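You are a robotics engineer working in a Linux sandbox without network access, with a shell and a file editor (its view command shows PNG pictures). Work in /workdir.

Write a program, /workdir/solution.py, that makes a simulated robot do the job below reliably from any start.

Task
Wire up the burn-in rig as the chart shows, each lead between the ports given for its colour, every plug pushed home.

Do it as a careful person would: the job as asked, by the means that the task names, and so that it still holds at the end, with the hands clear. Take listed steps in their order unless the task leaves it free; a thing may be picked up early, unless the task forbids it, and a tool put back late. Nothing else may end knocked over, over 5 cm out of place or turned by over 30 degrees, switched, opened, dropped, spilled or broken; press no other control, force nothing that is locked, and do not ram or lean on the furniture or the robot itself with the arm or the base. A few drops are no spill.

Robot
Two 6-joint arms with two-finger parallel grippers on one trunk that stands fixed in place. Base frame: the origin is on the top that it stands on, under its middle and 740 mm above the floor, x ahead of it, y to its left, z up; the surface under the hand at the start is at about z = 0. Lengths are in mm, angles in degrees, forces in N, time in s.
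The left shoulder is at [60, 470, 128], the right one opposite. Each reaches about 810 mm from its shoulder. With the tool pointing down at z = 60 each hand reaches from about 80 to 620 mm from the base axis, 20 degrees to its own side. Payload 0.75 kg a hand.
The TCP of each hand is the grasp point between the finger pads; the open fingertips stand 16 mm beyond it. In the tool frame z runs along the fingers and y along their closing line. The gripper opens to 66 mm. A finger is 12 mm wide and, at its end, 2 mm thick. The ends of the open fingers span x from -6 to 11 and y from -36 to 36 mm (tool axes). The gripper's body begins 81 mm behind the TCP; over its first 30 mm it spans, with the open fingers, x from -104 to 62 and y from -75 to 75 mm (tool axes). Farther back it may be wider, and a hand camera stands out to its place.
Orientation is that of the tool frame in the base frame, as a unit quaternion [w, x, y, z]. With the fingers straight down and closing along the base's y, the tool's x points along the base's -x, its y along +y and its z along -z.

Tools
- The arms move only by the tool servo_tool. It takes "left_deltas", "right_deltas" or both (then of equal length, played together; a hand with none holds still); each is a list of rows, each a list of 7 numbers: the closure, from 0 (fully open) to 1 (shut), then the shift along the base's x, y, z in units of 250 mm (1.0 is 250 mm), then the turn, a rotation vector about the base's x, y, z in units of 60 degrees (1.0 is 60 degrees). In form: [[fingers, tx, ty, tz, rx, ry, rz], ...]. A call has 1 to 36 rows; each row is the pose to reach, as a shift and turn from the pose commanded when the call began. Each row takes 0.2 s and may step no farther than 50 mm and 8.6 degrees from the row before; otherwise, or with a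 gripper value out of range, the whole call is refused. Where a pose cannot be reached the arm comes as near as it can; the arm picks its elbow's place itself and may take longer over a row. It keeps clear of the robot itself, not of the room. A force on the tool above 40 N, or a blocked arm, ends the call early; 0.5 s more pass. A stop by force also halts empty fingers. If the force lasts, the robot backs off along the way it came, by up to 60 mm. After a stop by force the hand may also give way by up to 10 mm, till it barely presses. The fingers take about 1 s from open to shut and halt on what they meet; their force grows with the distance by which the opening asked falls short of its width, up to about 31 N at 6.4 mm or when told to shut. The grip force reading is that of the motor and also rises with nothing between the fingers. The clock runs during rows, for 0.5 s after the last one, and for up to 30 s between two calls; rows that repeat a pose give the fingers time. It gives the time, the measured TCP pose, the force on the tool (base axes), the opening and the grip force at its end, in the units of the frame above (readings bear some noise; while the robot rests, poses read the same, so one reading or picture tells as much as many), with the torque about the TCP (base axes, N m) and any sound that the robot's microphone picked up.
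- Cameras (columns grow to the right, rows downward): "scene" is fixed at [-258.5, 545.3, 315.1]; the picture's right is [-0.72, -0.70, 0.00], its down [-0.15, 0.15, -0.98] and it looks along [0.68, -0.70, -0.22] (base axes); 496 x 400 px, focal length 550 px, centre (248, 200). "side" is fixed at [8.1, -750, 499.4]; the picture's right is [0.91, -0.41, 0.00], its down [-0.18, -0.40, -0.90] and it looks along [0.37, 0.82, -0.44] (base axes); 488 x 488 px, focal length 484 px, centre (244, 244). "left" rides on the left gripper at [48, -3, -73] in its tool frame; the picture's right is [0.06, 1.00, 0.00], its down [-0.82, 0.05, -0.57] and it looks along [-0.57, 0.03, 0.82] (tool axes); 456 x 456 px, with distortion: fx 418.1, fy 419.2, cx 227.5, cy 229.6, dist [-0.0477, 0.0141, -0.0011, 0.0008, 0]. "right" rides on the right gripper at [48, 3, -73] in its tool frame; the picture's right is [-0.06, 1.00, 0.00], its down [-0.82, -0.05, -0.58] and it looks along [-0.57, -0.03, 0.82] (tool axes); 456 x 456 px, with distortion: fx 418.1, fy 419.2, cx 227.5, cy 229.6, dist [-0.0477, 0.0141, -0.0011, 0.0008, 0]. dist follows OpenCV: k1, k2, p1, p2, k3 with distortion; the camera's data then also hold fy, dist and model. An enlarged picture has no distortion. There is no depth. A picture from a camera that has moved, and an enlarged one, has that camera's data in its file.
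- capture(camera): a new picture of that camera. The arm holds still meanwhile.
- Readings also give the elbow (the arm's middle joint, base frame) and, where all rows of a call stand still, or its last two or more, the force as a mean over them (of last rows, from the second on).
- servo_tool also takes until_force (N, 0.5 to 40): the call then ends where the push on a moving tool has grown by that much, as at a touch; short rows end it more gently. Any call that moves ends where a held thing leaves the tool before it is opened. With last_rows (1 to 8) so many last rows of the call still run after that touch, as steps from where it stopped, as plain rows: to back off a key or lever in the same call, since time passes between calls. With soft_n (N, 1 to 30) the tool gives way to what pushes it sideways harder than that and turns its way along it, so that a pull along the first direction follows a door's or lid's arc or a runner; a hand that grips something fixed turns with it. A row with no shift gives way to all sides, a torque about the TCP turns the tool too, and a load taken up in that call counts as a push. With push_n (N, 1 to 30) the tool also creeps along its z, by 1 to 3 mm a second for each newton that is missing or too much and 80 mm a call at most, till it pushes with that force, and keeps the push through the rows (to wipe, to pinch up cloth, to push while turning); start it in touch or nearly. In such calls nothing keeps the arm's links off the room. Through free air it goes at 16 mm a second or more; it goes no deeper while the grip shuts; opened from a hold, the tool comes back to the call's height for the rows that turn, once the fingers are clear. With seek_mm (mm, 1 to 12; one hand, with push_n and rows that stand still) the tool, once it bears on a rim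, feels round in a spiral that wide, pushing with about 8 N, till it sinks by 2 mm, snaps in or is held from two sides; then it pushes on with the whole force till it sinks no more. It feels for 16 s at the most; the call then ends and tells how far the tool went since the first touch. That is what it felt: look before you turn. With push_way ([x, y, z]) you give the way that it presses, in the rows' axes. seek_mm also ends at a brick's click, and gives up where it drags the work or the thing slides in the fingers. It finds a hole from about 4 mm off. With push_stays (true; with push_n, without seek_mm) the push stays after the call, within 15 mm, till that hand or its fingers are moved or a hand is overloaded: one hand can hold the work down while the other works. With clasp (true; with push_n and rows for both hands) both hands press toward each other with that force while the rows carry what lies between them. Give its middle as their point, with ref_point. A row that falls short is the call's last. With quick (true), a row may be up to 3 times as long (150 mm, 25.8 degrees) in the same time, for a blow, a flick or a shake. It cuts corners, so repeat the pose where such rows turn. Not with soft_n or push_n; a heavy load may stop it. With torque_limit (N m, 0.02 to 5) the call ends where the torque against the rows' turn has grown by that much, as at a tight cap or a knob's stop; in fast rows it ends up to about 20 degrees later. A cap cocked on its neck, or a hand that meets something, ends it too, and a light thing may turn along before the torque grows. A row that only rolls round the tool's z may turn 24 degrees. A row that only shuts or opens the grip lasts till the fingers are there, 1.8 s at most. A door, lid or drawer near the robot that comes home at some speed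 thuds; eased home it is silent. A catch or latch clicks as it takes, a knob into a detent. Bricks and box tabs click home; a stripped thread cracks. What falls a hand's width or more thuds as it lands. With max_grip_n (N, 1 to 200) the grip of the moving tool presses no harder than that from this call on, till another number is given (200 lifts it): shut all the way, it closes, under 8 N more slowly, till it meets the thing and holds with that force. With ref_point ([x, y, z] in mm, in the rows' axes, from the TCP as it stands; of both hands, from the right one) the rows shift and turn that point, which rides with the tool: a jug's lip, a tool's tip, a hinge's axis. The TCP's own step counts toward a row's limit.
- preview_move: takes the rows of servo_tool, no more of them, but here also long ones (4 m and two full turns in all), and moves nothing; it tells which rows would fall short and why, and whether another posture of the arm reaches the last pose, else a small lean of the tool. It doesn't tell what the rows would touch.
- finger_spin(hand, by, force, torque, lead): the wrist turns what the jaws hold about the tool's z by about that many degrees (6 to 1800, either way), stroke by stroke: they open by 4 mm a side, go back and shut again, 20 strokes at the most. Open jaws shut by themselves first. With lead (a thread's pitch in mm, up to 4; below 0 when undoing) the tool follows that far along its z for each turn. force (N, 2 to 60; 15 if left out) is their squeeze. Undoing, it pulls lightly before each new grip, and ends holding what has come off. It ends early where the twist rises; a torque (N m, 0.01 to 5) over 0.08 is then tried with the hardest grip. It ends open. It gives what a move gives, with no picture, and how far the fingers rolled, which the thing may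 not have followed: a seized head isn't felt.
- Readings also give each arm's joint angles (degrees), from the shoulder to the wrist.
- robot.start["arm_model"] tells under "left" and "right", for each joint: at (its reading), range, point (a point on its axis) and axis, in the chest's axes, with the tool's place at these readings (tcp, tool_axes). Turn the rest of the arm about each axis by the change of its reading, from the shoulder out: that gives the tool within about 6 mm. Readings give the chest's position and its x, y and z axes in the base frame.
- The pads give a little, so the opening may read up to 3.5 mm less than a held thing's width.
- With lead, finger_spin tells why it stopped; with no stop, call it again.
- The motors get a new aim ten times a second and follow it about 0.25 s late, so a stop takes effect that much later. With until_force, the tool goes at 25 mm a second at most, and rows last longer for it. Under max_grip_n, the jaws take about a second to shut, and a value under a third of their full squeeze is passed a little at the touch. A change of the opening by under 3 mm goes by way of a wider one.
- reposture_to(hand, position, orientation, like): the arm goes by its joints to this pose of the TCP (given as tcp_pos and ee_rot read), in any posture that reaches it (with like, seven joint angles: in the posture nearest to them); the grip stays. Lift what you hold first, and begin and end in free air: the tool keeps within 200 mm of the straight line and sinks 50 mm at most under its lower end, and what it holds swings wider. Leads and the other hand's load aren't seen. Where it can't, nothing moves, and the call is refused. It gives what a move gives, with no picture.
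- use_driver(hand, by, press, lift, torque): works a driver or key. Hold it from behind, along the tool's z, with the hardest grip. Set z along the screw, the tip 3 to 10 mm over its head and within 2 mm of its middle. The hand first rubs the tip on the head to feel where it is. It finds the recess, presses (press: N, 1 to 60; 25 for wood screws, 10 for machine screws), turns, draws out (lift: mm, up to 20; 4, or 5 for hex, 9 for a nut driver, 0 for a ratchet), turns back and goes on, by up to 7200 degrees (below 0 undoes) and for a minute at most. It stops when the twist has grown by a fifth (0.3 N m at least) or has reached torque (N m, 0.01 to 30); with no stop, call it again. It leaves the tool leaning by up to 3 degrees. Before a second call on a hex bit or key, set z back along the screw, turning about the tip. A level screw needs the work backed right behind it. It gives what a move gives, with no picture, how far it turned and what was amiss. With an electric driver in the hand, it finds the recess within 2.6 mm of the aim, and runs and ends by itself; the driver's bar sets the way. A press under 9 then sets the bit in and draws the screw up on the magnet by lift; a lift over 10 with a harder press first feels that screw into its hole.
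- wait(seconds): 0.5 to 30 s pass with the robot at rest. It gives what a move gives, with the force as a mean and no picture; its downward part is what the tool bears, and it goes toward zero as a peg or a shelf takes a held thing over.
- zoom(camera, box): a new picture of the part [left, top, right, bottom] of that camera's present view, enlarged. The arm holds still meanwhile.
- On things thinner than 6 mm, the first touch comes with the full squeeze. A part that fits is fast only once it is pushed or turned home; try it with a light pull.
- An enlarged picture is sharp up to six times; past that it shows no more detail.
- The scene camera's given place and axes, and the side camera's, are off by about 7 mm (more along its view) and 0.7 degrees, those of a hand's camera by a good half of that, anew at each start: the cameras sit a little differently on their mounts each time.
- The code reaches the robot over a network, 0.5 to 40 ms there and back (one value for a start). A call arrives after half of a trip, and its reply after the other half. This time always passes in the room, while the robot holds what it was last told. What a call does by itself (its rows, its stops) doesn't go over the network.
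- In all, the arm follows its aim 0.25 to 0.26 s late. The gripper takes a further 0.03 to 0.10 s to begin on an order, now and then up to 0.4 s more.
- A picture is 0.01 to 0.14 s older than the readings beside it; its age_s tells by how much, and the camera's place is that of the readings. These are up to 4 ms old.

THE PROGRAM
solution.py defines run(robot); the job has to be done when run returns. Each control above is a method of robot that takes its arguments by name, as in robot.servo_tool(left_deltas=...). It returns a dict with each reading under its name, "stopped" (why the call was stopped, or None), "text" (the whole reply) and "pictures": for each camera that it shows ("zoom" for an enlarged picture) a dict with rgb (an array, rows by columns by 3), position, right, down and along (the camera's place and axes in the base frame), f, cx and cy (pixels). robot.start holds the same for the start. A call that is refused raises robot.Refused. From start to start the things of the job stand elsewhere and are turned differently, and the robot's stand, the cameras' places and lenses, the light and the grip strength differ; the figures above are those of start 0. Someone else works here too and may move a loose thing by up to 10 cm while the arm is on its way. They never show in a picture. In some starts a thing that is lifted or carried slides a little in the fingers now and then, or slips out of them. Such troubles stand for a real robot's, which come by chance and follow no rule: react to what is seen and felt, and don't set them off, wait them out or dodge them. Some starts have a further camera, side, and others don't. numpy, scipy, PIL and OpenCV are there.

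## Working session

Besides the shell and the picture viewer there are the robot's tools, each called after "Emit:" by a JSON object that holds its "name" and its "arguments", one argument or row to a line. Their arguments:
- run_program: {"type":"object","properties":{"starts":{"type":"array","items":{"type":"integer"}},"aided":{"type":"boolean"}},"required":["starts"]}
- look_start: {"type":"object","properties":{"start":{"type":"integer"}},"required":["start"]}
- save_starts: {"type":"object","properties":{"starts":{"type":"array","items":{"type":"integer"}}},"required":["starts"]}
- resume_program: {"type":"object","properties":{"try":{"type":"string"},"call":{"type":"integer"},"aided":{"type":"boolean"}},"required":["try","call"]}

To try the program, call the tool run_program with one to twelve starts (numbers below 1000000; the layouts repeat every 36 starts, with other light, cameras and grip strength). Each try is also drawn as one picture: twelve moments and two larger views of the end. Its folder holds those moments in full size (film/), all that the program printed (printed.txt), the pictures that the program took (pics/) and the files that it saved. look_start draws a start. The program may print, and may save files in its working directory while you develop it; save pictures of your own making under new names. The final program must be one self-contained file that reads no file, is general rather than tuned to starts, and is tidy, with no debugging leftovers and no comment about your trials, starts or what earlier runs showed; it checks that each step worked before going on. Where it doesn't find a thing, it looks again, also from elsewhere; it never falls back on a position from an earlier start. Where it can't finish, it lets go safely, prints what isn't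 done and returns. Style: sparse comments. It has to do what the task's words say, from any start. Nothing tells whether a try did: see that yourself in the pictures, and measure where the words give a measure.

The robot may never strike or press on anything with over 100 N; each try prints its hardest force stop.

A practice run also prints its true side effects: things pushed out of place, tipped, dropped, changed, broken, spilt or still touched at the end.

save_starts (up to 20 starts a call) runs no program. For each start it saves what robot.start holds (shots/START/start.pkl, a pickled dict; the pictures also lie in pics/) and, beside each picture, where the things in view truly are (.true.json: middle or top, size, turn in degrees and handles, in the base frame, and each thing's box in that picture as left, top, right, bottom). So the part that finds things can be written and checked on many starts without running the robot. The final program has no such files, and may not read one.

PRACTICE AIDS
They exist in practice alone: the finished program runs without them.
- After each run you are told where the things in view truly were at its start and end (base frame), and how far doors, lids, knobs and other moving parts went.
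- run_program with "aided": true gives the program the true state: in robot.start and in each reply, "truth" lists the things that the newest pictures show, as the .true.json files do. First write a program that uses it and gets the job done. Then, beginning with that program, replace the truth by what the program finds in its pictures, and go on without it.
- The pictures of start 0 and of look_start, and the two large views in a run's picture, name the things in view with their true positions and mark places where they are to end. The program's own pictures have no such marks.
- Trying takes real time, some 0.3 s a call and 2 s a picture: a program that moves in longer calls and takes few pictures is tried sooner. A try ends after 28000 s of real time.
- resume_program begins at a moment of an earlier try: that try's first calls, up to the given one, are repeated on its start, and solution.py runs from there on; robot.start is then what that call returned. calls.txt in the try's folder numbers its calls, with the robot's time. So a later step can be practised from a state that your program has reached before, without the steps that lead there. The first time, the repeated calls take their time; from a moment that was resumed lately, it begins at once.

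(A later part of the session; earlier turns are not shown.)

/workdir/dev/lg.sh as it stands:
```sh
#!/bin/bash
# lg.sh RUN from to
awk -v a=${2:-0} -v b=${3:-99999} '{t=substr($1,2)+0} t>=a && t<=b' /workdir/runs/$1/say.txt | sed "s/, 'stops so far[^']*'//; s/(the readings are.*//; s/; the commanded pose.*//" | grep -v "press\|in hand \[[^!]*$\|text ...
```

Emit:
{"name": "run_program", "arguments": {
  "starts": [2,4,6,8,11,12,16,18,19,22,23,25],
  "aided": true
}}

```text
start 2: the program ran to its end; ended at 1310 s after 810 calls; force stops 0; side effects: none; picture: runs/022_start2/film.png
truly, at the start (base frame, mm): black lead middle [203.0, 78.0, 3.0]; black plug middle [316.0, 75.0, 6.0], turned -105.0 degrees; black plug middle [321.0, 36.0, 6.0], turned -102.0 degrees; red lead middle [190.0, -97.0, 3.0]; red plug middle [311.0, -93.0, 5.0], turned -99.0 degrees; red plug middle [305.0, -138.0, 5.0], turned -99.0 degrees; yellow lead middle [233.0, 133.0, 3.0]; yellow plug middle [353.0, 179.0, 5.0], turned -74.0 degrees; yellow plug middle [338.0, 139.0, 5.0], turned -70.0 degrees; blue lead middle [237.0, -169.0, 2.0]; blue plug middle [357.0, -176.0, 5.0], turned -104.0 degrees; blue plug middle [347.0, -220.0, 5.0], turned -104.0 degrees; green lead middle [258.0, -80.0, 2.0]; green plug middle [379.0, -63.0, 5.0], turned -93.0 degrees; green plug middle [376.0, -109.0, 5.0], turned -93.0 degrees; white lead middle [242.0, -330.0, 2.0]
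truly, at the end (base frame, mm): black lead middle [294.0, 145.0, 12.0]; black plug middle [410.0, 170.0, 24.0], turned -90.0 degrees; black plug middle [411.0, 111.0, 24.0], turned -90.0 degrees; red lead middle [304.0, -26.0, 10.0]; red plug middle [409.0, 69.0, 24.0], turned -90.0 degrees; red plug middle [410.0, -67.0, 24.0], turned -90.0 degrees; yellow lead middle [304.0, -58.0, 12.0]; yellow plug middle [409.0, 27.0, 24.0], turned -90.0 degrees; yellow plug middle [410.0, -159.0, 24.0], turned -90.0 degrees; blue lead middle [310.0, -141.0, 11.0]; blue plug middle [409.0, -15.0, 24.0], turned -90.0 degrees; blue plug middle [410.0, -254.0, 24.0], turned -90.0 degrees; green lead middle [310.0, -176.0, 13.0]; green plug middle [413.0, -109.0, 24.0], turned -90.0 degrees; green plug middle [414.0, -296.0, 24.0], turned -90.0 degrees; white lead middle [295.0, -269.0, 11.0]
Trying again: something is caught with the red plug
Trying again: something is caught with the red plug

start 4: the program ran to its end; ended at 1051 s after 660 calls; force stops 0; side effects: none; picture: runs/022_start4/film.png
truly, at the start (base frame, mm): black lead middle [280.0, 70.0, 2.0]; black plug middle [398.0, 89.0, 6.0], turned -92.0 degrees; black plug middle [397.0, 43.0, 6.0], turned -92.0 degrees; red lead middle [258.0, -194.0, 2.0]; red plug middle [361.0, -127.0, 5.0], turned -65.0 degrees; red plug middle [374.0, -170.0, 5.0], turned -68.0 degrees; yellow lead middle [249.0, 239.0, 2.0]; yellow plug middle [362.0, 204.0, 5.0], turned -119.0 degrees; yellow plug middle [341.0, 163.0, 5.0], turned -119.0 degrees; blue lead middle [261.0, -276.0, 2.0]; blue plug middle [368.0, -238.0, 5.0], turned -84.0 degrees; blue plug middle [386.0, -277.0, 5.0], turned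 -89.0 degrees; green lead middle [287.0, -47.0, 2.0]; green plug middle [407.0, -24.0, 5.0], turned -90.0 degrees; green plug middle [407.0, -70.0, 5.0], turned -90.0 degrees; white lead middle [304.0, -412.0, 2.0]
truly, at the end (base frame, mm): black lead middle [344.0, 145.0, 12.0]; black plug middle [461.0, 170.0, 24.0], turned -90.0 degrees; black plug middle [461.0, 111.0, 24.0], turned -90.0 degrees; red lead middle [350.0, -24.0, 11.0]; red plug middle [459.0, 69.0, 24.0], turned -90.0 degrees; red plug middle [460.0, -67.0, 24.0], turned -90.0 degrees; yellow lead middle [361.0, -47.0, 11.0]; yellow plug middle [459.0, 27.0, 24.0], turned -90.0 degrees; yellow plug middle [460.0, -159.0, 24.0], turned -90.0 degrees; blue lead middle [360.0, -140.0, 12.0]; blue plug middle [459.0, -15.0, 24.0], turned -89.0 degrees; blue plug middle [460.0, -254.0, 24.0], turned -90.0 degrees; green lead middle [363.0, -174.0, 13.0]; green plug middle [463.0, -109.0, 24.0], turned -90.0 degrees; green plug middle [464.0, -296.0, 24.0], turned -90.0 degrees; white lead middle [345.0, -267.0, 12.0]

start 6: the program ran to its end; ended at 999 s after 633 calls; force stops 0; side effects: none; picture: runs/022_start6/film.png
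truly, at the start (base frame, mm): black lead middle [245.0, 66.0, 2.0]; black plug middle [369.0, 64.0, 6.0], turned -93.0 degrees; black plug middle [353.0, 24.0, 6.0], turned -102.0 degrees; red lead middle [245.0, -161.0, 3.0]; red plug middle [358.0, -117.0, 5.0], turned -79.0 degrees; red plug middle [366.0, -163.0, 5.0], turned -81.0 degrees; yellow lead middle [239.0, 129.0, 3.0]; yellow plug middle [345.0, 176.0, 5.0], turned -73.0 degrees; yellow plug middle [360.0, 133.0, 5.0], turned -79.0 degrees; blue lead middle [312.0, -205.0, 2.0]; blue plug middle [427.0, -164.0, 5.0], turned -84.0 degrees; blue plug middle [432.0, -210.0, 5.0], turned -84.0 degrees; green lead middle [304.0, -131.0, 2.0]; green plug middle [411.0, -72.0, 5.0], turned -72.0 degrees; green plug middle [425.0, -116.0, 5.0], turned -72.0 degrees; white lead middle [253.0, -270.0, 2.0]
truly, at the end (base frame, mm): black lead middle [343.0, 144.0, 11.0]; black plug middle [460.0, 170.0, 24.0], turned -90.0 degrees; black plug middle [461.0, 111.0, 24.0], turned -90.0 degrees; red lead middle [351.0, -26.0, 12.0]; red plug middle [459.0, 69.0, 24.0], turned -90.0 degrees; red plug middle [460.0, -67.0, 24.0], turned -90.0 degrees; yellow lead middle [358.0, -48.0, 13.0]; yellow plug middle [459.0, 27.0, 24.0], turned -90.0 degrees; yellow plug middle [460.0, -159.0, 24.0], turned -91.0 degrees; blue lead middle [358.0, -135.0, 10.0]; blue plug middle [459.0, -15.0, 24.0], turned -90.0 degrees; blue plug middle [460.0, -254.0, 24.0], turned -90.0 degrees; green lead middle [361.0, -176.0, 13.0]; green plug middle [463.0, -109.0, 24.0], turned -90.0 degrees; green plug middle [463.0, -296.0, 24.0], turned -91.0 degrees; white lead middle [345.0, -271.0, 10.0]

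start 8: the program ran to its end; ended at 1274 s after 765 calls; force stops 0; side effects: none; picture: runs/022_start8/film.png
truly, at the start (base frame, mm): black lead middle [304.0, 40.0, 2.0]; black plug middle [420.0, 72.0, 6.0], turned -84.0 degrees; black plug middle [423.0, 27.0, 6.0], turned -86.0 degrees; red lead middle [238.0, -130.0, 3.0]; red plug middle [354.0, -102.0, 5.0], turned -85.0 degrees; red plug middle [359.0, -148.0, 5.0], turned -87.0 degrees; yellow lead middle [266.0, 87.0, 3.0]; yellow plug middle [351.0, 155.0, 5.0], turned -64.0 degrees; yellow plug middle [382.0, 135.0, 5.0], turned -64.0 degrees; blue lead middle [177.0, -165.0, 3.0]; blue plug middle [293.0, -191.0, 5.0], turned -116.0 degrees; blue plug middle [278.0, -236.0, 5.0], turned -117.0 degrees; green lead middle [291.0, -91.0, 7.0]; green plug middle [405.0, -56.0, 5.0], turned -81.0 degrees; green plug middle [412.0, -102.0, 5.0], turned -81.0 degrees; white lead middle [228.0, -251.0, 2.0]
truly, at the end (base frame, mm): black lead middle [343.0, 135.0, 11.0]; black plug middle [460.0, 170.0, 24.0], turned -90.0 degrees; black plug middle [461.0, 111.0, 24.0], turned -90.0 degrees; red lead middle [364.0, -44.0, 12.0]; red plug middle [459.0, 68.0, 24.0], turned -86.0 degrees; red plug middle [460.0, -67.0, 24.0], turned -88.0 degrees; yellow lead middle [352.0, -68.0, 13.0]; yellow plug middle [459.0, 27.0, 24.0], turned -90.0 degrees; yellow plug middle [460.0, -159.0, 24.0], turned -90.0 degrees; blue lead middle [361.0, -121.0, 10.0]; blue plug middle [459.0, -15.0, 24.0], turned -90.0 degrees; blue plug middle [460.0, -253.0, 24.0], turned -92.0 degrees; green lead middle [358.0, -188.0, 16.0]; green plug middle [463.0, -109.0, 24.0], turned -90.0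 degrees; green plug middle [464.0, -296.0, 24.0], turned -90.0 degrees; white lead middle [345.0, -268.0, 11.0]

start 11: the program ran to its end; ended at 1060 s after 661 calls; force stops 0; side effects: none; picture: runs/022_start11/film.png
truly, at the start (base frame, mm): black lead middle [313.0, 45.0, 2.0]; black plug middle [429.0, 78.0, 6.0], turned -85.0 degrees; black plug middle [433.0, 32.0, 6.0], turned -85.0 degrees; red lead middle [237.0, -101.0, 3.0]; red plug middle [346.0, -144.0, 5.0], turned -119.0 degrees; red plug middle [334.0, -175.0, 5.0], turned -120.0 degrees; yellow lead middle [257.0, 239.0, 2.0]; yellow plug middle [373.0, 217.0, 5.0], turned -112.0 degrees; yellow plug middle [356.0, 174.0, 5.0], turned -112.0 degrees; blue lead middle [282.0, -221.0, 2.0]; blue plug middle [395.0, -180.0, 5.0], turned -81.0 degrees; blue plug middle [403.0, -225.0, 5.0], turned -81.0 degrees; green lead middle [312.0, -68.0, 2.0]; green plug middle [418.0, -9.0, 5.0], turned -72.0 degrees; green plug middle [433.0, -53.0, 5.0], turned -73.0 degrees; white lead middle [301.0, -337.0, 2.0]
truly, at the end (base frame, mm): black lead middle [344.0, 140.0, 11.0]; black plug middle [461.0, 170.0, 24.0], turned -90.0 degrees; black plug middle [461.0, 111.0, 24.0], turned -90.0 degrees; red lead middle [345.0, 0.0, 11.0]; red plug middle [459.0, 69.0, 24.0], turned -90.0 degrees; red plug middle [460.0, -67.0, 24.0], turned -91.0 degrees; yellow lead middle [353.0, -59.0, 12.0]; yellow plug middle [459.0, 27.0, 24.0], turned -90.0 degrees; yellow plug middle [460.0, -159.0, 24.0], turned -91.0 degrees; blue lead middle [360.0, -142.0, 11.0]; blue plug middle [460.0, -15.0, 24.0], turned -90.0 degrees; blue plug middle [460.0, -254.0, 24.0], turned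 -90.0 degrees; green lead middle [358.0, -181.0, 12.0]; green plug middle [463.0, -109.0, 24.0], turned -90.0 degrees; green plug middle [463.0, -296.0, 24.0], turned -90.0 degrees; white lead middle [345.0, -269.0, 10.0]

start 12: the program ran to its end; ended at 1191 s after 723 calls; force stops 0; side effects: none; picture: runs/022_start12/film.png
truly, at the start (base frame, mm): black lead middle [301.0, 70.0, 2.0]; black plug middle [421.0, 77.0, 6.0], turned -98.0 degrees; black plug middle [415.0, 31.0, 6.0], turned -98.0 degrees; red lead middle [288.0, -140.0, 2.0]; red plug middle [408.0, -130.0, 5.0], turned -92.0 degrees; red plug middle [405.0, -176.0, 5.0], turned -97.0 degrees; yellow lead middle [315.0, 208.0, 2.0]; yellow plug middle [430.0, 178.0, 5.0], turned -116.0 degrees; yellow plug middle [410.0, 136.0, 5.0], turned -116.0 degrees; blue lead middle [212.0, -241.0, 4.0]; blue plug middle [322.0, -189.0, 5.0], turned -75.0 degrees; blue plug middle [331.0, -232.0, 5.0], turned -77.0 degrees; green lead middle [234.0, -83.0, 3.0]; green plug middle [336.0, -18.0, 5.0], turned -66.0 degrees; green plug middle [354.0, -60.0, 5.0], turned -70.0 degrees; white lead middle [225.0, -239.0, 4.0]
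truly, at the end (base frame, mm): black lead middle [344.0, 145.0, 11.0]; black plug middle [461.0, 170.0, 24.0], turned -90.0 degrees; black plug middle [461.0, 111.0, 24.0], turned -90.0 degrees; red lead middle [348.0, -13.0, 11.0]; red plug middle [460.0, 69.0, 24.0], turned -90.0 degrees; red plug middle [460.0, -67.0, 24.0], turned -90.0 degrees; yellow lead middle [355.0, -49.0, 11.0]; yellow plug middle [459.0, 27.0, 24.0], turned -90.0 degrees; yellow plug middle [460.0, -159.0, 24.0], turned -91.0 degrees; blue lead middle [366.0, -155.0, 12.0]; blue plug middle [459.0, -15.0, 24.0], turned -90.0 degrees; blue plug middle [460.0, -254.0, 24.0], turned -90.0 degrees; green lead middle [353.0, -207.0, 10.0]; green plug middle [463.0, -109.0, 24.0], turned -90.0 degrees; green plug middle [463.0, -296.0, 24.0], turned -90.0 degrees; white lead middle [359.0, -236.0, 12.0]

start 16: the program ran to its end; ended at 1106 s after 675 calls; force stops 0; side effects: none; picture: runs/022_start16/film.png
truly, at the start (base frame, mm): black lead middle [360.0, 115.0, 2.0]; black plug middle [429.0, 207.0, 6.0], turned -88.0 degrees; black plug middle [431.0, 161.0, 6.0], turned -88.0 degrees; red lead middle [229.0, -165.0, 2.0]; red plug middle [344.0, -128.0, 5.0], turned -83.0 degrees; red plug middle [351.0, -174.0, 5.0], turned -83.0 degrees; yellow lead middle [232.0, 173.0, 2.0]; yellow plug middle [351.0, 168.0, 5.0], turned -104.0 degrees; yellow plug middle [341.0, 123.0, 5.0], turned -104.0 degrees; blue lead middle [239.0, -263.0, 2.0]; blue plug middle [355.0, -230.0, 5.0], turned -85.0 degrees; blue plug middle [359.0, -276.0, 5.0], turned -85.0 degrees; green lead middle [329.0, 27.0, 3.0]; green plug middle [418.0, 84.0, 5.0], turned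 -122.0 degrees; green plug middle [394.0, 45.0, 5.0], turned -122.0 degrees; white lead middle [291.0, -301.0, 3.0]
truly, at the end (base frame, mm): black lead middle [383.0, 77.0, 12.0]; black plug middle [461.0, 170.0, 24.0], turned -90.0 degrees; black plug middle [461.0, 111.0, 24.0], turned -90.0 degrees; red lead middle [349.0, -20.0, 10.0]; red plug middle [459.0, 69.0, 24.0], turned -90.0 degrees; red plug middle [460.0, -67.0, 24.0], turned -90.0 degrees; yellow lead middle [352.0, -68.0, 13.0]; yellow plug middle [459.0, 27.0, 24.0], turned -90.0 degrees; yellow plug middle [460.0, -159.0, 24.0], turned -90.0 degrees; blue lead middle [359.0, -137.0, 11.0]; blue plug middle [459.0, -15.0, 24.0], turned -90.0 degrees; blue plug middle [460.0, -254.0, 24.0], turned -90.0 degrees; green lead middle [368.0, -212.0, 12.0]; green plug middle [463.0, -109.0, 24.0], turned -90.0 degrees; green plug middle [463.0, -296.0, 24.0], turned -90.0 degrees; white lead middle [350.0, -287.0, 10.0]

start 18: the program ran to its end; ended at 1078 s after 658 calls; force stops 0; side effects: none; picture: runs/022_start18/film.png
truly, at the start (base frame, mm): black lead middle [209.0, 61.0, 2.0]; black plug middle [327.0, 43.0, 6.0], turned -110.0 degrees; black plug middle [312.0, 0.0, 6.0], turned -110.0 degrees; red lead middle [187.0, -218.0, 5.0]; red plug middle [288.0, -155.0, 5.0], turned -73.0 degrees; red plug middle [308.0, -197.0, 5.0], turned -68.0 degrees; yellow lead middle [191.0, 177.0, 2.0]; yellow plug middle [307.0, 154.0, 5.0], turned -112.0 degrees; yellow plug middle [290.0, 111.0, 5.0], turned -112.0 degrees; blue lead middle [262.0, -226.0, 2.0]; blue plug middle [378.0, -261.0, 5.0], turned -118.0 degrees; blue plug middle [357.0, -302.0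, 5.0], turned -116.0 degrees; green lead middle [237.0, -116.0, 2.0]; green plug middle [345.0, -60.0, 5.0], turned -74.0 degrees; green plug middle [358.0, -104.0, 5.0], turned -74.0 degrees; white lead middle [140.0, -266.0, 3.0]
truly, at the end (base frame, mm): black lead middle [293.0, 93.0, 11.0]; black plug middle [411.0, 120.0, 24.0], turned -90.0 degrees; black plug middle [410.0, 61.0, 24.0], turned -90.0 degrees; red lead middle [302.0, -76.0, 10.0]; red plug middle [409.0, 19.0, 24.0], turned -90.0 degrees; red plug middle [410.0, -117.0, 24.0], turned -90.0 degrees; yellow lead middle [305.0, -104.0, 12.0]; yellow plug middle [409.0, -23.0, 24.0], turned -90.0 degrees; yellow plug middle [410.0, -209.0, 24.0], turned -91.0 degrees; blue lead middle [312.0, -194.0, 13.0]; blue plug middle [409.0, -65.0, 24.0], turned -90.0 degrees; blue plug middle [410.0, -304.0, 24.0], turned -90.0 degrees; green lead middle [309.0, -231.0, 12.0]; green plug middle [413.0, -159.0, 24.0], turned -90.0 degrees; green plug middle [413.0, -346.0, 24.0], turned -91.0 degrees; white lead middle [295.0, -321.0, 11.0]

start 19: the program ran to its end; ended at 1067 s after 657 calls; force stops 0; side effects: none; picture: runs/022_start19/film.png
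truly, at the start (base frame, mm): black lead middle [291.0, 211.0, 2.0]; black plug middle [409.0, 241.0, 6.0], turned -88.0 degrees; black plug middle [407.0, 195.0, 6.0], turned -84.0 degrees; red lead middle [257.0, -40.0, 2.0]; red plug middle [376.0, -62.0, 5.0], turned -110.0 degrees; red plug middle [360.0, -103.0, 5.0], turned -119.0 degrees; yellow lead middle [236.0, 215.0, 3.0]; yellow plug middle [348.0, 254.0, 5.0], turned -84.0 degrees; yellow plug middle [354.0, 209.0, 5.0], turned -85.0 degrees; blue lead middle [297.0, -61.0, 4.0]; blue plug middle [421.0, -116.0, 5.0], turned -117.0 degrees; blue plug middle [362.0, -145.0, 5.0], turned -118.0 degrees; green lead middle [289.0, 128.0, 2.0]; green plug middle [411.0, 127.0, 5.0], turned -101.0 degrees; green plug middle [402.0, 82.0, 5.0], turned -101.0 degrees; white lead middle [278.0, -213.0, 2.0]
truly, at the end (base frame, mm): black lead middle [343.0, 185.0, 11.0]; black plug middle [460.0, 220.0, 24.0], turned -90.0 degrees; black plug middle [461.0, 161.0, 24.0], turned -90.0 degrees; red lead middle [346.0, 40.0, 10.0]; red plug middle [459.0, 119.0, 24.0], turned -89.0 degrees; red plug middle [460.0, -17.0, 24.0], turned -90.0 degrees; yellow lead middle [352.0, -16.0, 14.0]; yellow plug middle [459.0, 77.0, 24.0], turned -90.0 degrees; yellow plug middle [460.0, -109.0, 24.0], turned -90.0 degrees; blue lead middle [358.0, -84.0, 11.0]; blue plug middle [459.0, 35.0, 24.0], turned -89.0 degrees; blue plug middle [460.0, -204.0, 24.0], turned -90.0 degrees; green lead middle [371.0, -118.0, 14.0]; green plug middle [463.0, -59.0, 24.0], turned -90.0 degrees; green plug middle [463.0, -246.0, 24.0], turned -90.0 degrees; white lead middle [345.0, -218.0, 10.0]

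start 22: the program ran to its end; ended at 993 s after 611 calls; force stops 0; side effects: none; picture: runs/022_start22/film.png
truly, at the start (base frame, mm): black lead middle [287.0, 70.0, 2.0]; black plug middle [388.0, 134.0, 6.0], turned -66.0 degrees; black plug middle [405.0, 91.0, 6.0], turned -70.0 degrees; red lead middle [275.0, -47.0, 3.0]; red plug middle [391.0, -68.0, 5.0], turned -109.0 degrees; red plug middle [380.0, -112.0, 5.0], turned -112.0 degrees; yellow lead middle [240.0, 283.0, 2.0]; yellow plug middle [356.0, 261.0, 5.0], turned -112.0 degrees; yellow plug middle [340.0, 218.0, 5.0], turned -112.0 degrees; blue lead middle [229.0, -192.0, 2.0]; blue plug middle [347.0, -172.0, 5.0], turned -92.0 degrees; blue plug middle [347.0, -218.0, 5.0], turned -92.0 degrees; green lead middle [257.0, 21.0, 4.0]; green plug middle [380.0, 32.0, 5.0], turned -95.0 degrees; green plug middle [372.0, -12.0, 5.0], turned -93.0 degrees; white lead middle [246.0, -269.0, 2.0]
truly, at the end (base frame, mm): black lead middle [344.0, 195.0, 11.0]; black plug middle [461.0, 220.0, 24.0], turned -90.0 degrees; black plug middle [461.0, 161.0, 24.0], turned -90.0 degrees; red lead middle [360.0, 10.0, 11.0]; red plug middle [459.0, 118.0, 24.0], turned -87.0 degrees; red plug middle [460.0, -17.0, 24.0], turned -89.0 degrees; yellow lead middle [352.0, -17.0, 12.0]; yellow plug middle [459.0, 77.0, 25.0], turned -90.0 degrees; yellow plug middle [460.0, -109.0, 24.0], turned -90.0 degrees; blue lead middle [365.0, -100.0, 11.0]; blue plug middle [459.0, 34.0, 24.0], turned -88.0 degrees; blue plug middle [460.0, -204.0, 24.0], turned -91.0 degrees; green lead middle [358.0, -134.0, 11.0]; green plug middle [463.0, -59.0, 24.0], turned -90.0 degrees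; green plug middle [463.0, -246.0, 24.0], turned -90.0 degrees; white lead middle [345.0, -221.0, 12.0]

start 23: the program ran to its end; ended at 1119 s after 695 calls; force stops 0; side effects: none; picture: runs/022_start23/film.png
truly, at the start (base frame, mm): black lead middle [287.0, 131.0, 2.0]; black plug middle [406.0, 118.0, 6.0], turned -107.0 degrees; black plug middle [392.0, 74.0, 6.0], turned -107.0 degrees; red lead middle [229.0, -113.0, 3.0]; red plug middle [346.0, -97.0, 5.0], turned -95.0 degrees; red plug middle [350.0, -135.0, 5.0], turned -95.0 degrees; yellow lead middle [297.0, 219.0, 2.0]; yellow plug middle [415.0, 220.0, 5.0], turned -101.0 degrees; yellow plug middle [408.0, 175.0, 5.0], turned -101.0 degrees; blue lead middle [227.0, -209.0, 2.0]; blue plug middle [346.0, -229.0, 5.0], turned -110.0 degrees; blue plug middle [330.0, -272.0, 5.0], turned -110.0 degrees; green lead middle [280.0, -50.0, 3.0]; green plug middle [387.0, 10.0, 5.0], turned -72.0 degrees; green plug middle [400.0, -34.0, 5.0], turned -73.0 degrees; white lead middle [299.0, -304.0, 2.0]
truly, at the end (base frame, mm): black lead middle [344.0, 134.0, 11.0]; black plug middle [461.0, 170.0, 24.0], turned -90.0 degrees; black plug middle [461.0, 111.0, 24.0], turned -90.0 degrees; red lead middle [360.0, -39.0, 12.0]; red plug middle [459.0, 69.0, 24.0], turned -89.0 degrees; red plug middle [460.0, -67.0, 24.0], turned -90.0 degrees; yellow lead middle [352.0, -66.0, 12.0]; yellow plug middle [459.0, 27.0, 24.0], turned -90.0 degrees; yellow plug middle [460.0, -159.0, 24.0], turned -90.0 degrees; blue lead middle [372.0, -147.0, 12.0]; blue plug middle [459.0, -16.0, 23.0], turned -88.0 degrees; blue plug middle [460.0, -254.0, 24.0], turned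 -90.0 degrees; green lead middle [353.0, -193.0, 11.0]; green plug middle [462.0, -109.0, 24.0], turned -90.0 degrees; green plug middle [463.0, -296.0, 24.0], turned -90.0 degrees; white lead middle [383.0, -210.0, 14.0]

start 25: the program ran to its end; ended at 1596 s after 972 calls; force stops 0; side effects: none; picture: runs/022_start25/film.png
truly, at the start (base frame, mm): black lead middle [253.0, -6.0, 4.0]; black plug middle [356.0, 67.0, 6.0], turned -69.0 degrees; black plug middle [363.0, 17.0, 6.0], turned -59.0 degrees; red lead middle [292.0, -158.0, 3.0]; red plug middle [406.0, -114.0, 5.0], turned -81.0 degrees; red plug middle [413.0, -159.0, 5.0], turned -84.0 degrees; yellow lead middle [262.0, 166.0, 2.0]; yellow plug middle [380.0, 170.0, 5.0], turned -99.0 degrees; yellow plug middle [374.0, 124.0, 5.0], turned -99.0 degrees; blue lead middle [280.0, -180.0, 4.0]; blue plug middle [395.0, -219.0, 5.0], turned -119.0 degrees; blue plug middle [372.0, -257.0, 5.0], turned -112.0 degrees; green lead middle [277.0, -31.0, 2.0]; green plug middle [399.0, -30.0, 5.0], turned -97.0 degrees; green plug middle [390.0, -75.0, 5.0], turned -105.0 degrees; white lead middle [284.0, -393.0, 2.0]
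truly, at the end (base frame, mm): black lead middle [385.0, 87.0, 12.0]; black plug middle [460.0, 170.0, 23.0], turned -90.0 degrees; black plug middle [461.0, 111.0, 24.0], turned 80.0 degrees; red lead middle [358.0, -35.0, 11.0]; red plug middle [459.0, 69.0, 23.0], turned -90.0 degrees; red plug middle [460.0, -67.0, 24.0], turned -89.0 degrees; yellow lead middle [352.0, -66.0, 12.0]; yellow plug middle [459.0, 27.0, 24.0], turned -90.0 degrees; yellow plug middle [460.0, -159.0, 24.0], turned -90.0 degrees; blue lead middle [361.0, -146.0, 11.0]; blue plug middle [459.0, -15.0, 24.0], turned -89.0 degrees; blue plug middle [460.0, -254.0, 24.0], turned -90.0 degrees; green lead middle [357.0, -185.0, 11.0]; green plug middle [463.0, -109.0, 24.0], turned -90.0 degrees; green plug middle [463.0, -296.0, 24.0], turned -90.0 degrees; white lead middle [345.0, -267.0, 12.0]
```

```bash
cd /workdir; for s in 2 4 6 8 11 12 16 18 19 22 23 25; do echo "== $s"; dev/lg.sh 022_start$s | grep "LAY\|!!\|NUDGE\|PRESS\|END\|heard\|force" | cut -c1-150; done
```

```text
== 2
[106s v24]   LAY grek(-83,71,12,m0.00)
[172s v37] !! Trying again: something is caught with the red plug
[237s v50] !! Trying again: something is caught with the red plug
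[296s v63]   NUDGE
[299s v63]   LAY reda(-113,17,-9,m-0.00)
[491s v96]   force [-30.   -0.3   8.2]
[723s v136]   LAY blac(-138,118,-16,m0.00)
[788s v149]   LAY yelc(-203,115,-60,m0.00)
[853s v162]   LAY blac(-53,283,-11,m0.00)
[915s v175]   LAY blac(-137,124,-32,m0.00)
[1310s v252] END real 2141
== 4
[105s v24]   LAY bluc(-59,-173,17,m0.00)
[169s v37]   LAY reda(-114,-15,25,m0.00)
[353s v72]   LAY yelc(-202,30,-52,m0.00)
[630s v123]   LAY reda(-131,103,27,m0.00)
[1051s v203] END real 1767
== 6
[222s v43]   LAY reda(-153,31,25,m0.00)
[518s v97]   LAY yelc(-133,68,-16,m0.00)
[803s v151]   LAY reda(-153,94,34,m0.00)
[916s v173]   !! push failed
[998s v189] END real 1780
== 8
[107s v24]   LAY yelc(-88,86,3,m0.00)
[176s v37]   LAY yela(-157,282,41,m0.00)
[245s v50]   LAY whik(-87,-228,2,m0.00)
[668s v123]   LAY redc(-95,-103,8,m0.00)
[848s v155]   LAY reda(-205,62,50,m0.00)
[1034s v190]   LAY yela(-201,167,70,m0.00)
[1102s v203]   LAY yelc(-128,96,28,m0.00)
[1274s v236] END real 2143
== 11
[121s v27]   LAY reda(-125,78,9,m0.00)
[184s v40]   LAY redc(-76,-15,8,m0.00)
[250s v53]   LAY yelc(-152,271,-28,m0.00)
[430s v86]   force [-30.   -0.6   8.2]
[765s v142]   LAY yelc(-104,75,-25,m0.00)
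[1060s v200] END real 1748
== 12
[103s v24]   LAY blac(-96,126,-15,m0.00)
[413s v81]   !! blocked [-49.7 -68.9  19. ] [ 1.5  1.9  8.2  0.9 -0.6  0.2] [-6.2 -4.5  8.7]
[415s v81]   !! blocked [-49.7 -68.9  19. ] [ 1.2  1.7  7.8  0.9 -0.6  0.2] [-6.  -4.1  8.5]
[418s v81]   !! blocked [-49.7 -68.9  19. ] [ 1.1  1.1  6.4  0.4 -0.7  0.1] [-4.4 -3.4  6.5]
[426s v81]   LAY redc(-81,-84,3,m0.00)
[495s v94]   LAY reda(-50,65,3,m0.00)
[559s v107]   LAY yelc(-61,24,-30,m0.00)
[947s v177]   !! blocked [-144.2 -112.2   19. ] [ 0.7  0.9  5.3  0.7 -0.4  0.4] [-5.9 -6.1 11.9]
[988s v181] !! unseen in inspect
[1029s v193] survey !! missing ['blue']
[1040s v195]   !! port LOGGER USB EMPTY
[1121s v212]   !! push failed
[1191s v227] END real 2013
== 16
[108s v24]   LAY reda(-100,-65,-2,m0.00)
[422s v78]   LAY grek(-96,89,-13,m0.00)
[488s v91]   LAY yelc(-169,80,-29,m0.00)
[552s v104]   LAY reda(-215,47,47,m0.00)
[1106s v206] END real 1917
== 18
[110s v24]   LAY whik(-203,-68,10,m0.00)
[178s v37]   LAY redc(-149,-100,7,m0.00)
[369s v72]   LAY whik(-214,-73,13,m0.00)
[438s v85]   LAY yelc(-227,39,-55,m0.00)
[1078s v194] END real 1899
== 19
[242s v44]   !! push failed
[382s v64]   LAY grek(-75,-6,-17,m0.00)
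[458s v78]   force [-29.5  -3.    5.4]
[583s v99]   LAY redc(-49,-71,3,m0.00)
[766s v131]   LAY yelc(-212,43,-45,m0.00)
[955s v164]   !! push failed
[1067s v184] END real 1798
== 22
[110s v24]   LAY grek(-141,-30,-19,m0.00)
[236s v43]   !! push failed
[564s v101]   LAY yelc(-204,33,-51,m0.00)
[641s v115]   !! push failed
[993s v179] END real 1708
== 23
[107s v24]   LAY grek(-75,-34,3,m0.00)
[168s v37]   !! blocked [-134.3  -13.1   19. ] [ 0.4 -3.2  5.1 -1.2 -0.1 -0.1] [-0.6  0.6  0.8]
[173s v37]   !! blocked [-134.3  -13.1   19. ] [ 1.  -1.6  5.3 -0.6 -0.1 -0.3] [-1.6  5.7  0.8]
[180s v37]   !! blocked [-134.3  -13.1   19. ] [ 0.3 -2.3  7.1 -1.  -0.3 -0.3] [ 0.6 -0.9  0. ]
[302s v56]   LAY blua(-73,-166,-38,m0.00)
[373s v69]   LAY grek(-67,82,-1,m0.00)
[565s v102]   !! push failed
[830s v147]   LAY yelc(-113,36,-43,m0.00)
[1119s v202] END real 1901
== 25
[104s v24]   LAY blac(-111,112,32,m0.00)
[175s v37]   LAY reda(-45,137,17,m0.00)
[363s v69]   LAY blua(-91,-140,-30,m0.00)
[447s v85]   LAY grek(-86,-19,-12,m0.00)
[514s v98]   LAY bluc(-68,-225,-18,m0.00)
[560s v110] survey blac(-118,148,21) yela(-93,254,-9) yelc(-99,208,-10) blua(-67,-162,-78) bluc(-80,-206,-62) grek(-80,54,-11) grek(-87,-19,-16) whik(
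[641s v119]   LAY yelc(-69,90,-5,m0.00)
[745s v139]   !! push failed
[747s v140]   in hand [-4.3  0.3 -2.3  0.  -8.7 -0.4]  !! slid
[748s v140]   !! NOT SEATED HUB DC 3
[756s v140]   LAY blac(-176,202,-90,m0.00)
[841s v154]   in hand [0. 0. 0. 0. 0. 0.] !! unsure 
[843s v154]   !! NOT SEATED HUB DC 3
[848s v154]   LAY blac(-119,220,28,m0.00)
[1097s v200]   LAY grek(-115,72,-3,m0.00)
[1270s v235]   LAY yela(-56,299,21,m0.00)
[1357s v252] !! unseen in inspect
[1596s v302] END real 2847
```

View /workdir/runs/022_start25/film.png

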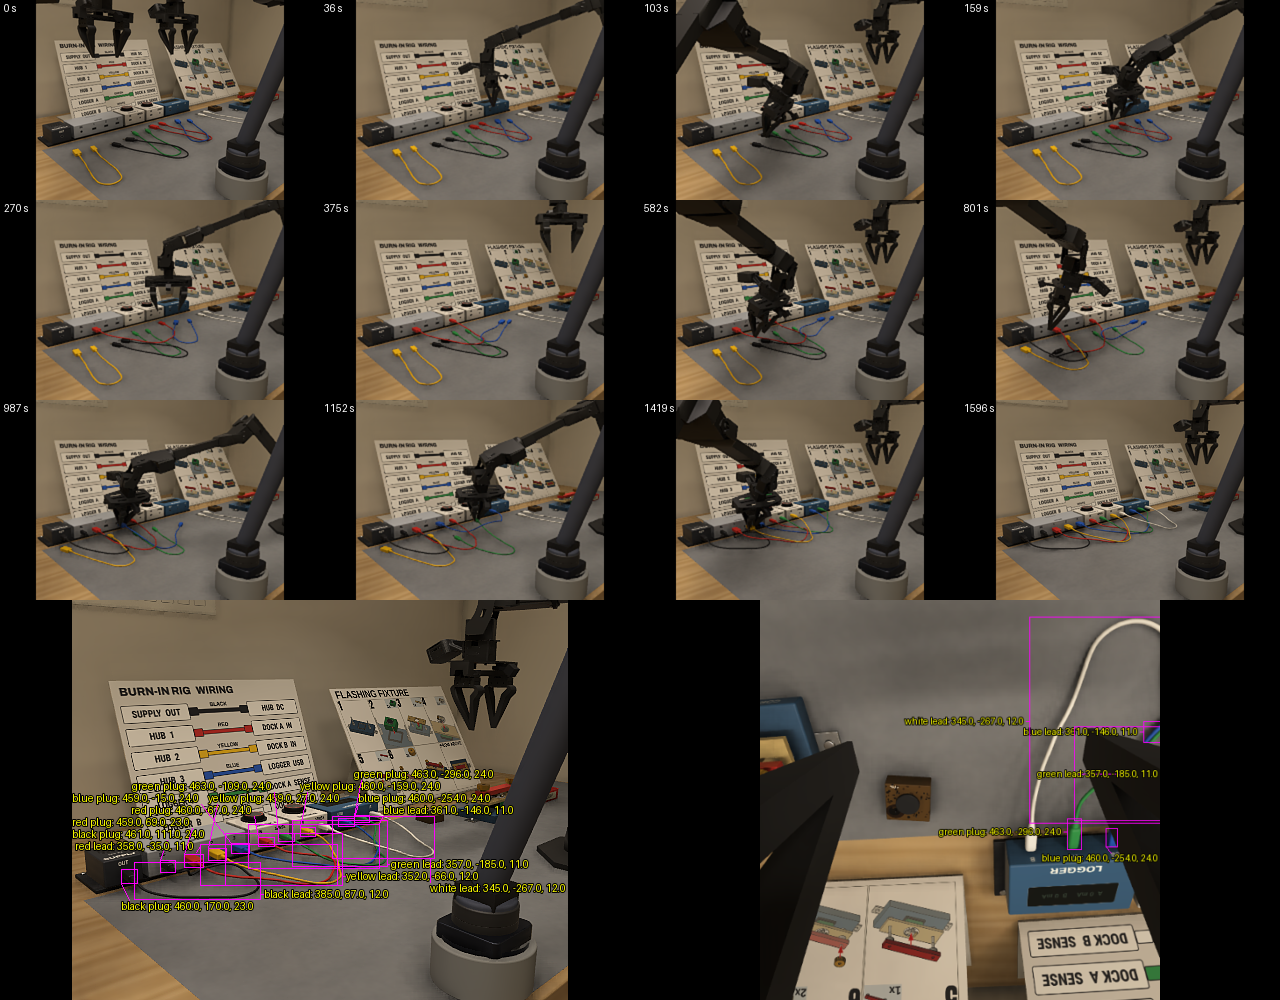

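```bash
cd /workdir; tail -12 runs/022_start25/say.txt | cut -c1-200; for s in 6 12 19 22 23 25; do echo "== $s"; grep -B9 -A8 "push failed" runs/022_start$s/say.txt | grep -v "text None \['stops" | cut -c1-170; done
```

```text
[1526s v287]   down [ -67.9 -299.4   19. ] [ 0.2 -0.2  0.2 -0.1 -0.3 -0.1] [1.4 1.3 1.6]
[1527s v287]   grip 9.5 10.1 14.8 low -0.1
[1528s v287]   grip 2.2 9.9 31.2 low -0.0
[1533s v288]   in hand [-0.5 -0.1 -0.3 -0.  -0.5 -0. ]  
[1539s v288]   press 3.0 [-5.7  0.1 -0.  -0.   0.3  0.4] [-6.7 -0.8  1.4]
[1541s v288]   text None ['heard: snap']
[1541s v288]   press 6.0 [-0.6  0.   0.  -0.   0.2 -0.1] [-8.3 -0.6  0.4]
[1542s v288]   press 9.0 [-0.2  0.   0.3  0.2  0.8 -0.1] [-23.2  -2.1   5.2]
[1542s v288]   SEATED LOGGER B 12
[1545s v288] check 12
[1593s v302] checked True
[1596s v302] END real 2847
== 6
[872s v165] PLAN redc(-116,-100,-51,m0.00) DOCK A IN  outlook 1.1 real 1522
[895s v171]   seen right red usb-c [-95.9, -80.8, 4.3] y-45 r-0 p0 m0.99 f1.00
[900s v172]   pick tilt 25 yaw -45 low 0.8 gap 25.0 run 0 back 0 cost 0.0 harm 0.0
[902s v172]   down [-98.5 -78.3  19. ] [-0.3 -0.7  0.  -0.  -0.  -0.3] [-0.1  0.3  0.1]
[903s v172]   grip 11.5 12.6 4.1 low -0.8
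[904s v172]   grip 2.2 11.8 23.8 low -0.7
[910s v173]   in hand [-0.  -0.1 -0.9  0.   0.1  0.1]  
[915s v173]   press 3.0 [-6.   2.5  0.2  0.3  0.7 -0. ] [-11.6  -6.    0.5]
[916s v173]   press 6.0 [-6.   2.2 -0.1  0.2  0.9 -0.1] [-12.5  -2.3   2.4]
[916s v173]   !! push failed
[918s v174]   in hand [ 0.2 -0.  -0.1  0.  -0.5  0. ]  
[928s v174]   press 3.0 [-5.7  1.7  1.2  0.   0.6  0.1] [-10.4  -5.    1.3]
[929s v174]   press 6.0 [-5.7  1.6  1.1  0.1  0.7 -0.1] [-13.2  -2.9   2.9]
[929s v174]   !! push failed
[930s v175]   in hand [ 0.1 -0.  -0.2 -0.   0.3  0. ]  
[941s v175]   press 3.0 [-5.   0.6 -0.9  0.   0.5 -0.1] [-10.9  -5.5   0.7]
[942s v175]   press 6.0 [-2.8 -0.1 -0.9  0.2  0.7 -0.2] [-11.   -3.4  -1.2]
[944s v175]   text None ['heard: snap']
[944s v175]   press 9.0 [ 0.5 -0.8 -1.   0.3  0.8 -0.6] [-16.5  -3.2  -0.8]
[944s v175]   SEATED DOCK A IN 12
[947s v175] check 12
[995s v189] checked True
== 12
[1080s v207] PLAN bluc(-84,-54,99,m0.62) LOGGER USB  outlook 2.7 real 1837
[1094s v210]   seen right blue usb-c [-84.4, -53.6, 8.2] y98 r-2 p-15 m0.82 f0.86
[1099s v211]   pick tilt 15 yaw 98 low 4.0 gap 23.0 run -26 back 23.5 cost 1.8 harm 0.4
[1103s v211]   down [-79.6 -80.   21.7] [ 0.8 -0.1  0.7  0.  -0.1  0.1] [0.1 0.  1.7]
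[1106s v211]   grip 11.5 12.6 4.0 low 3.3
[1107s v211]   grip 2.2 12.0 17.7 low 3.4
[1115s v212]   in hand [ 0.9 -0.   1.4  0.  -0.9  0. ]  
[1119s v212]   press 3.0 [-7.7  1.1 -3.3 -0.1  0.7 -0.2] [-14.1  -0.7   1. ]
[1121s v212]   press 6.0 [-7.8  0.7 -3.3 -0.2  0.7 -0.3] [-18.6  -0.4   1.1]
[1121s v212]   !! push failed
[1122s v213]   in hand [ 0.2  0.  -0.1 -0.1 -0.2  0.1]  
[1133s v213]   press 3.0 [-3.7  0.9  0.4  0.2  0.3 -0.3] [-10.5  -2.6   1. ]
[1134s v213]   text None ['heard: snap']
[1134s v213]   press 6.0 [-1.4  0.4  0.6  0.2  0.3 -0.6] [-17.3  -1.3   3.7]
[1135s v213]   press 9.0 [-1.3  0.4  0.6 -0.1  0.5 -0.4] [-22.2  -2.5   3.8]
[1135s v213]   SEATED LOGGER USB 12
[1138s v213] check 12
[1188s v227] checked True
== 19
[188s v39] PLAN blua(-52,-81,-26) HUB 3  outlook 2.8 real 366
[209s v42]   seen right blue usb-a [-52.7, -81.1, 5.1] y-27 r0 p0 m0.98 f1.00
[214s v43]   pick tilt 32 yaw -27 low 0.8 gap 29.0 run 0 back 0 cost 0.1 harm 0.0
[221s v43]   down [-57.6 -78.6  19. ] [-0.  -0.1  0.3 -0.1  0.1  0. ] [0.9 0.7 0.4]
[223s v43]   grip 15.5 16.6 5.0 low 0.3
[224s v43]   grip 2.2 15.9 25.7 low 0.3
[230s v44]   in hand [ 0.3 -0.1 -0.3  0.   0.4 -0.1]  
[241s v44]   press 3.0 [-8.8  3.5  2.9  0.3  0.8  0. ] [-11.9  -8.4   1.6]
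[242s v44]   press 6.0 [-8.8  3.3  2.5  0.2  0.8 -0. ] [-12.4   1.7   2.9]
[242s v44]   !! push failed
[244s v45]   in hand [ 0.3 -0.1 -0.1  0.1 -0.4 -0.1]  
[255s v45]   press 3.0 [-8.4  2.9  1.8  0.4  0.5  0.1] [-7.7 -0.2  2.3]
[256s v45]   press 6.0 [-8.4  2.9 -1.8  0.5  0.6 -0.1] [-10.5   3.5   3.3]
[256s v45]   !! push failed
[257s v46]   in hand [ 0.2  0.  -0.1  0.  -0.3  0. ]  
[268s v46]   press 3.0 [-5.8  0.1  0.4  0.2  0.3 -0.3] [-7.1 -3.7  1.2]
[269s v46]   press 6.0 [-3.6  0.1  0.5  0.3  0.3 -0.2] [-13.   -7.    1.1]
[271s v46]   text None ['heard: snap']
[271s v46]   press 9.0 [ 0.2 -0.3  0.3  0.5  0.3 -0.2] [-14.1  -0.4   3.2]
[271s v46]   SEATED HUB 3 3
[274s v46] PLAN bluc(-116,-117,-46,m0.00) LOGGER USB  outlook 2.9 real 512
[286s v49]   seen right blue usb-c [-107.9, -110.2, 4.4] y-47 r1 p0 m0.99 f1.00
--
[929s v163]   down [-130.3  284.6   19. ] [ 0.4 -0.1 -0.2 -0.  -0.   0.1] [-0.4 -1.   4. ]
[931s v163]   grip 15.5 16.5 4.8 low 0.5
[932s v163]   grip 2.2 16.0 26.2 low 0.5
[938s v164]   in hand [ 1.1 -0.   0.3 -0.  -1.7 -0.1]  
[949s v164]   press 3.0 [-8.  -3.2  2.1 -0.2  0.5 -0.1] [-9.6  1.3  0.4]
[950s v164]   press 6.0 [-7.6 -3.2  1.8 -0.3  0.6 -0.2] [-12.3   0.6   0.2]
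[952s v164]   press 9.0 [-7.6 -3.2  1.6 -0.5  0.7 -0.2] [-18.1   3.2   0. ]
[953s v164]   press 12.0 [-7.4 -3.1  1.4 -0.5  0.8 -0. ] [-22.9   2.1   1.4]
[955s v164]   press 15.0 [-7.4 -2.9  1.2 -0.6  1.4  0. ] [-27.2   3.    0.4]
[955s v164]   !! push failed
[956s v165]   in hand [ 0.4 -0.  -0.5  0.  -0.6 -0.3]  
[967s v165]   press 3.0 [-4.  -0.6  0.8 -0.1  0.8  0.1] [-6.6  2.8  1.6]
[968s v165]   press 6.0 [-0.4 -0.1  0.8 -0.2  0.7  0.2] [-10.7   1.8  -0.7]
[969s v165]   text None ['heard: snap']
[969s v165]   press 9.0 [ 1.3  0.2  0.4 -0.6  0.9  0.1] [-14.8   2.5  -0.5]
[969s v165]   SEATED HUB 2 11
[973s v165] PLAN yelc(-225,41,-93,m0.00) DOCK B IN  outlook 0.3 real 1668
[986s v168]   seen right yellow usb-c [-207.9, 31.4, 4.1] y-86 r-5 p-1 m0.95 f1.00
== 22
[213s v42]   down [-94.6 -73.9  19. ] [ 0.7 -0.9 -0.3 -0.   0.2 -0.1] [0.  0.6 2.9]
[214s v42]   grip 11.5 13.3 4.0 low 0.3
[215s v42]   grip 2.2 11.9 30.4 low 0.3
[221s v43]   in hand [ 0.2  0.  -0.5  0.   0.2  0. ]  
[231s v43]   press 3.0 [-5.3  3.   1.1  0.1  0.3  0.2] [-7.2 -1.1  0.3]
[232s v43]   press 6.0 [-5.3  3.1  0.7  0.3  0.7  0.2] [-9.9  1.5  4.8]
[234s v43]   press 9.0 [-5.3  2.8 -0.2  0.4  0.9  0.1] [-15.5   0.7   1.8]
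[235s v43]   press 12.0 [-5.3  2.7 -0.8  0.6  1.2  0. ] [-20.   -0.2   0.6]
[236s v43]   press 15.0 [-4.9  2.7 -0.9  0.7  1.3  0.1] [-21.6  -1.    1.1]
[236s v43]   !! push failed
[238s v44]   in hand [ 0.1 -0.  -0.   0.  -0.8 -0. ]  
[247s v44]   press 3.0 [-4.1  0.9  0.3  0.   0.5  0. ] [-9.5 -4.2  1.1]
[248s v44]   press 6.0 [-1.8  0.6  0.3  0.   0.4  0. ] [-13.7  -5.5   0.5]
[250s v44]   text None ['heard: snap']
[250s v44]   press 9.0 [ 1.  -0.   0.3  0.2  1.  -0.3] [-17.4  -6.1   1.7]
[250s v44]   SEATED DOCK A IN 2
[277s v53] survey blac(-68,122,19) blac(-85,165,23) yela(-117,296,-20) yelc(-132,252,-21) blua(-127,-139,-2) bluc(-126,-185,-1) grek(-97,66,-5) grek(-135,-27,-27) whik(-1
[277s v53]   under bla<red:1/1 bla<gre:0/2 gre<red:1/1
--
[617s v114]   down [-117.2  284.7   19. ] [-0.5  0.3 -0.7 -0.   0.   0.1] [ 0.6 -1.2  1.5]
[618s v114]   grip 15.5 16.7 3.9 low -0.3
[619s v114]   grip 2.2 15.8 33.6 low -0.4
[625s v115]   in hand [ 1.4 -0.   0.2  0.  -1.8  0. ]  
[636s v115]   press 3.0 [-7.2 -3.2  1.7 -0.1  0.4  0. ] [-10.8   3.    2.3]
[637s v115]   press 6.0 [-7.2 -3.   0.9 -0.2  0.7 -0.3] [-16.2   3.6   1.5]
[638s v115]   press 9.0 [-7.3 -2.9  0.4 -0.4  1.  -0. ] [-17.4   0.7   0.7]
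[640s v115]   press 12.0 [-7.1 -3.1  0.3 -0.5  1.   0.2] [-25.2   3.9   1.2]
[641s v115]   press 15.0 [-7.2 -3.   0.  -0.5  1.2  0.2] [-25.2   2.4   0.6]
[641s v115]   !! push failed
[642s v116]   in hand [ 0.6  0.1 -0.2 -0.1 -1.1  0.1]  
[650s v116]   press 3.0 [-4.6  0.3  0.4 -0.2  0.5  0.3] [-7.3  1.3 -0.6]
[651s v116]   press 6.0 [-2.4  0.2  0.1 -0.3  0.5  0.2] [-10.7   2.4   0.2]
[652s v116]   text None ['heard: snap']
[652s v116]   press 9.0 [ 1.7  0.1  0.  -0.5  0.6  0.1] [-14.5   3.2   1.8]
[652s v116]   SEATED HUB 2 7
[655s v116] PLAN yelc(-216,27,-88,m0.00) DOCK B IN  outlook 1.5 real 1177
[669s v119]   seen right yellow usb-c [-202.7, 21.7, 4.7] y-77 r6 p-3 m0.90 f1.00
== 23
[515s v97] PLAN blua(-73,-168,-38) HUB 3  outlook 2.2 real 859
[536s v100]   seen right blue usb-a [-73.6, -167.9, 5.3] y-39 r-0 p0 m0.98 f1.00
[540s v101]   pick tilt 25 yaw -39 low 0.8 gap 29.0 run 0 back 0 cost 0.0 harm 0.0
[545s v101]   down [ -76.4 -165.6   19. ] [-0.1  0.   0.2  0.2  0.1 -0.1] [0.3 0.3 1.5]
[546s v101]   grip 15.5 16.4 8.2 low 0.5
[546s v101]   grip 2.2 16.0 30.0 low 0.5
[553s v102]   in hand [ 1.1 -0.1 -0.3 -0.   0.5 -0.1]  
[564s v102]   press 3.0 [-8.2  3.3  4.1  0.5  0.6  0. ] [-10.5  -6.5   2.6]
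[565s v102]   press 6.0 [-7.9  3.4  2.4  0.6  0.7 -0.2] [-13.6  -2.3   2.3]
[565s v102]   !! push failed
[566s v103]   in hand [ 0.4 -0.1 -0.1 -0.  -0.8 -0.1]  
[577s v103]   press 3.0 [-7.7  1.6  3.8  0.   0.6  0.1] [-12.   -5.4   0.6]
[578s v103]   press 6.0 [-7.6  1.9  3.5  0.4  0.8 -0.1] [-14.6  -4.6   2.3]
[579s v103]   press 9.0 [-7.5  2.1  3.3  0.4  0.8 -0.1] [-16.   -1.    2.1]
[581s v103]   press 12.0 [-7.4  2.1  3.1  0.4  0.8 -0.1] [-20.5  -1.    1.5]
[582s v103]   press 15.0 [-7.6  2.5  2.5  0.6  1.1 -0.1] [-21.2   1.9   5. ]
[582s v103]   !! push failed
[584s v104]   in hand [ 0.2 -0.1 -0.2 -0.1 -0.   0. ]  
[594s v104]   press 3.0 [-5.   0.6 -0.3  0.1  0.3 -0.1] [-5.4 -1.1  1.5]
[595s v104]   press 6.0 [-2.6  0.3 -0.2  0.2  0.3 -0.2] [-13.2  -4.1   0.9]
[596s v104]   text None ['heard: snap']
[596s v104]   press 9.0 [ 1.5 -0.2 -0.2  0.4  0.6 -0.4] [-17.2  -5.1   1.2]
[596s v104]   SEATED HUB 3 5
[600s v104] PLAN bluc(-151,-198,-62,m0.00) LOGGER USB  outlook 2.3 real 1040
[622s v110]   seen right blue usb-c [-117.3, -242.5, 4.7] y-76 r1 p0 m0.98 f1.00
== 25
[721s v138]   down [-91.1 111.1  18.5] [ 0.8 -0.5  1.1 -0.1  0.   0.2] [ 0.1 -1.7  1.6]
[723s v138]   grip 10.5 11.7 5.8 low 0.4
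[724s v138]   grip 2.2 10.9 31.7 low 0.4
[729s v139]   in hand [ 0.7 -0.   1.2  0.  -1.1 -0. ]  
[740s v139]   press 3.0 [-1.1 -0.1  1.1 -0.5  0.1 -0.1] [-2.6 -0.2 -0.4]
[741s v139]   press 6.0 [ 1.9  0.1  1.2 -0.5  0.2  0. ] [-11.    1.   -0.9]
[742s v139]   press 9.0 [ 2.8  0.1  1.1 -0.5  0.5  0.1] [-10.9  -0.5  -1.4]
[744s v139]   press 12.0 [ 5.4  0.2  1.  -0.7  0.4  0.4] [-14.5  -2.8   3.3]
[745s v139]   press 15.0 [ 5.5  0.2  1.  -0.7  0.4  0.3] [-20.3  -1.5   2.6]
[745s v139]   !! push failed
[747s v140]   in hand [-4.3  0.3 -2.3  0.  -8.7 -0.4]  !! slid
[748s v140]   !! NOT SEATED HUB DC 3
[756s v140]   LAY blac(-176,202,-90,m0.00)
[785s v149] survey blac(-134,215,-69) yela(-56,267,7) yelc(-53,137,-17) blua(-71,-121,-80) bluc(-101,-141,-69) grek(-80,54,-10) grek(-87,-19,-16) whik(-69,-307,11) whik(-
[785s v149]   under red<yel:1/1 red<blu:1/1 blu<red:1/1 gre<red:1/1 gre<blu:-1/1
[785s v149] PLAN blac(-134,215,-69) HUB DC  outlook 6.1 real 1434
[807s v152]   seen left black dc [-133.9, 214.1, 9.8] y-67 r12 p-11 m0.85 f1.00
[826s v153]   pick tilt 25 yaw -67 low 4.6 gap 24.0 run 0 back 0 cost 0.0 harm 0.0
```

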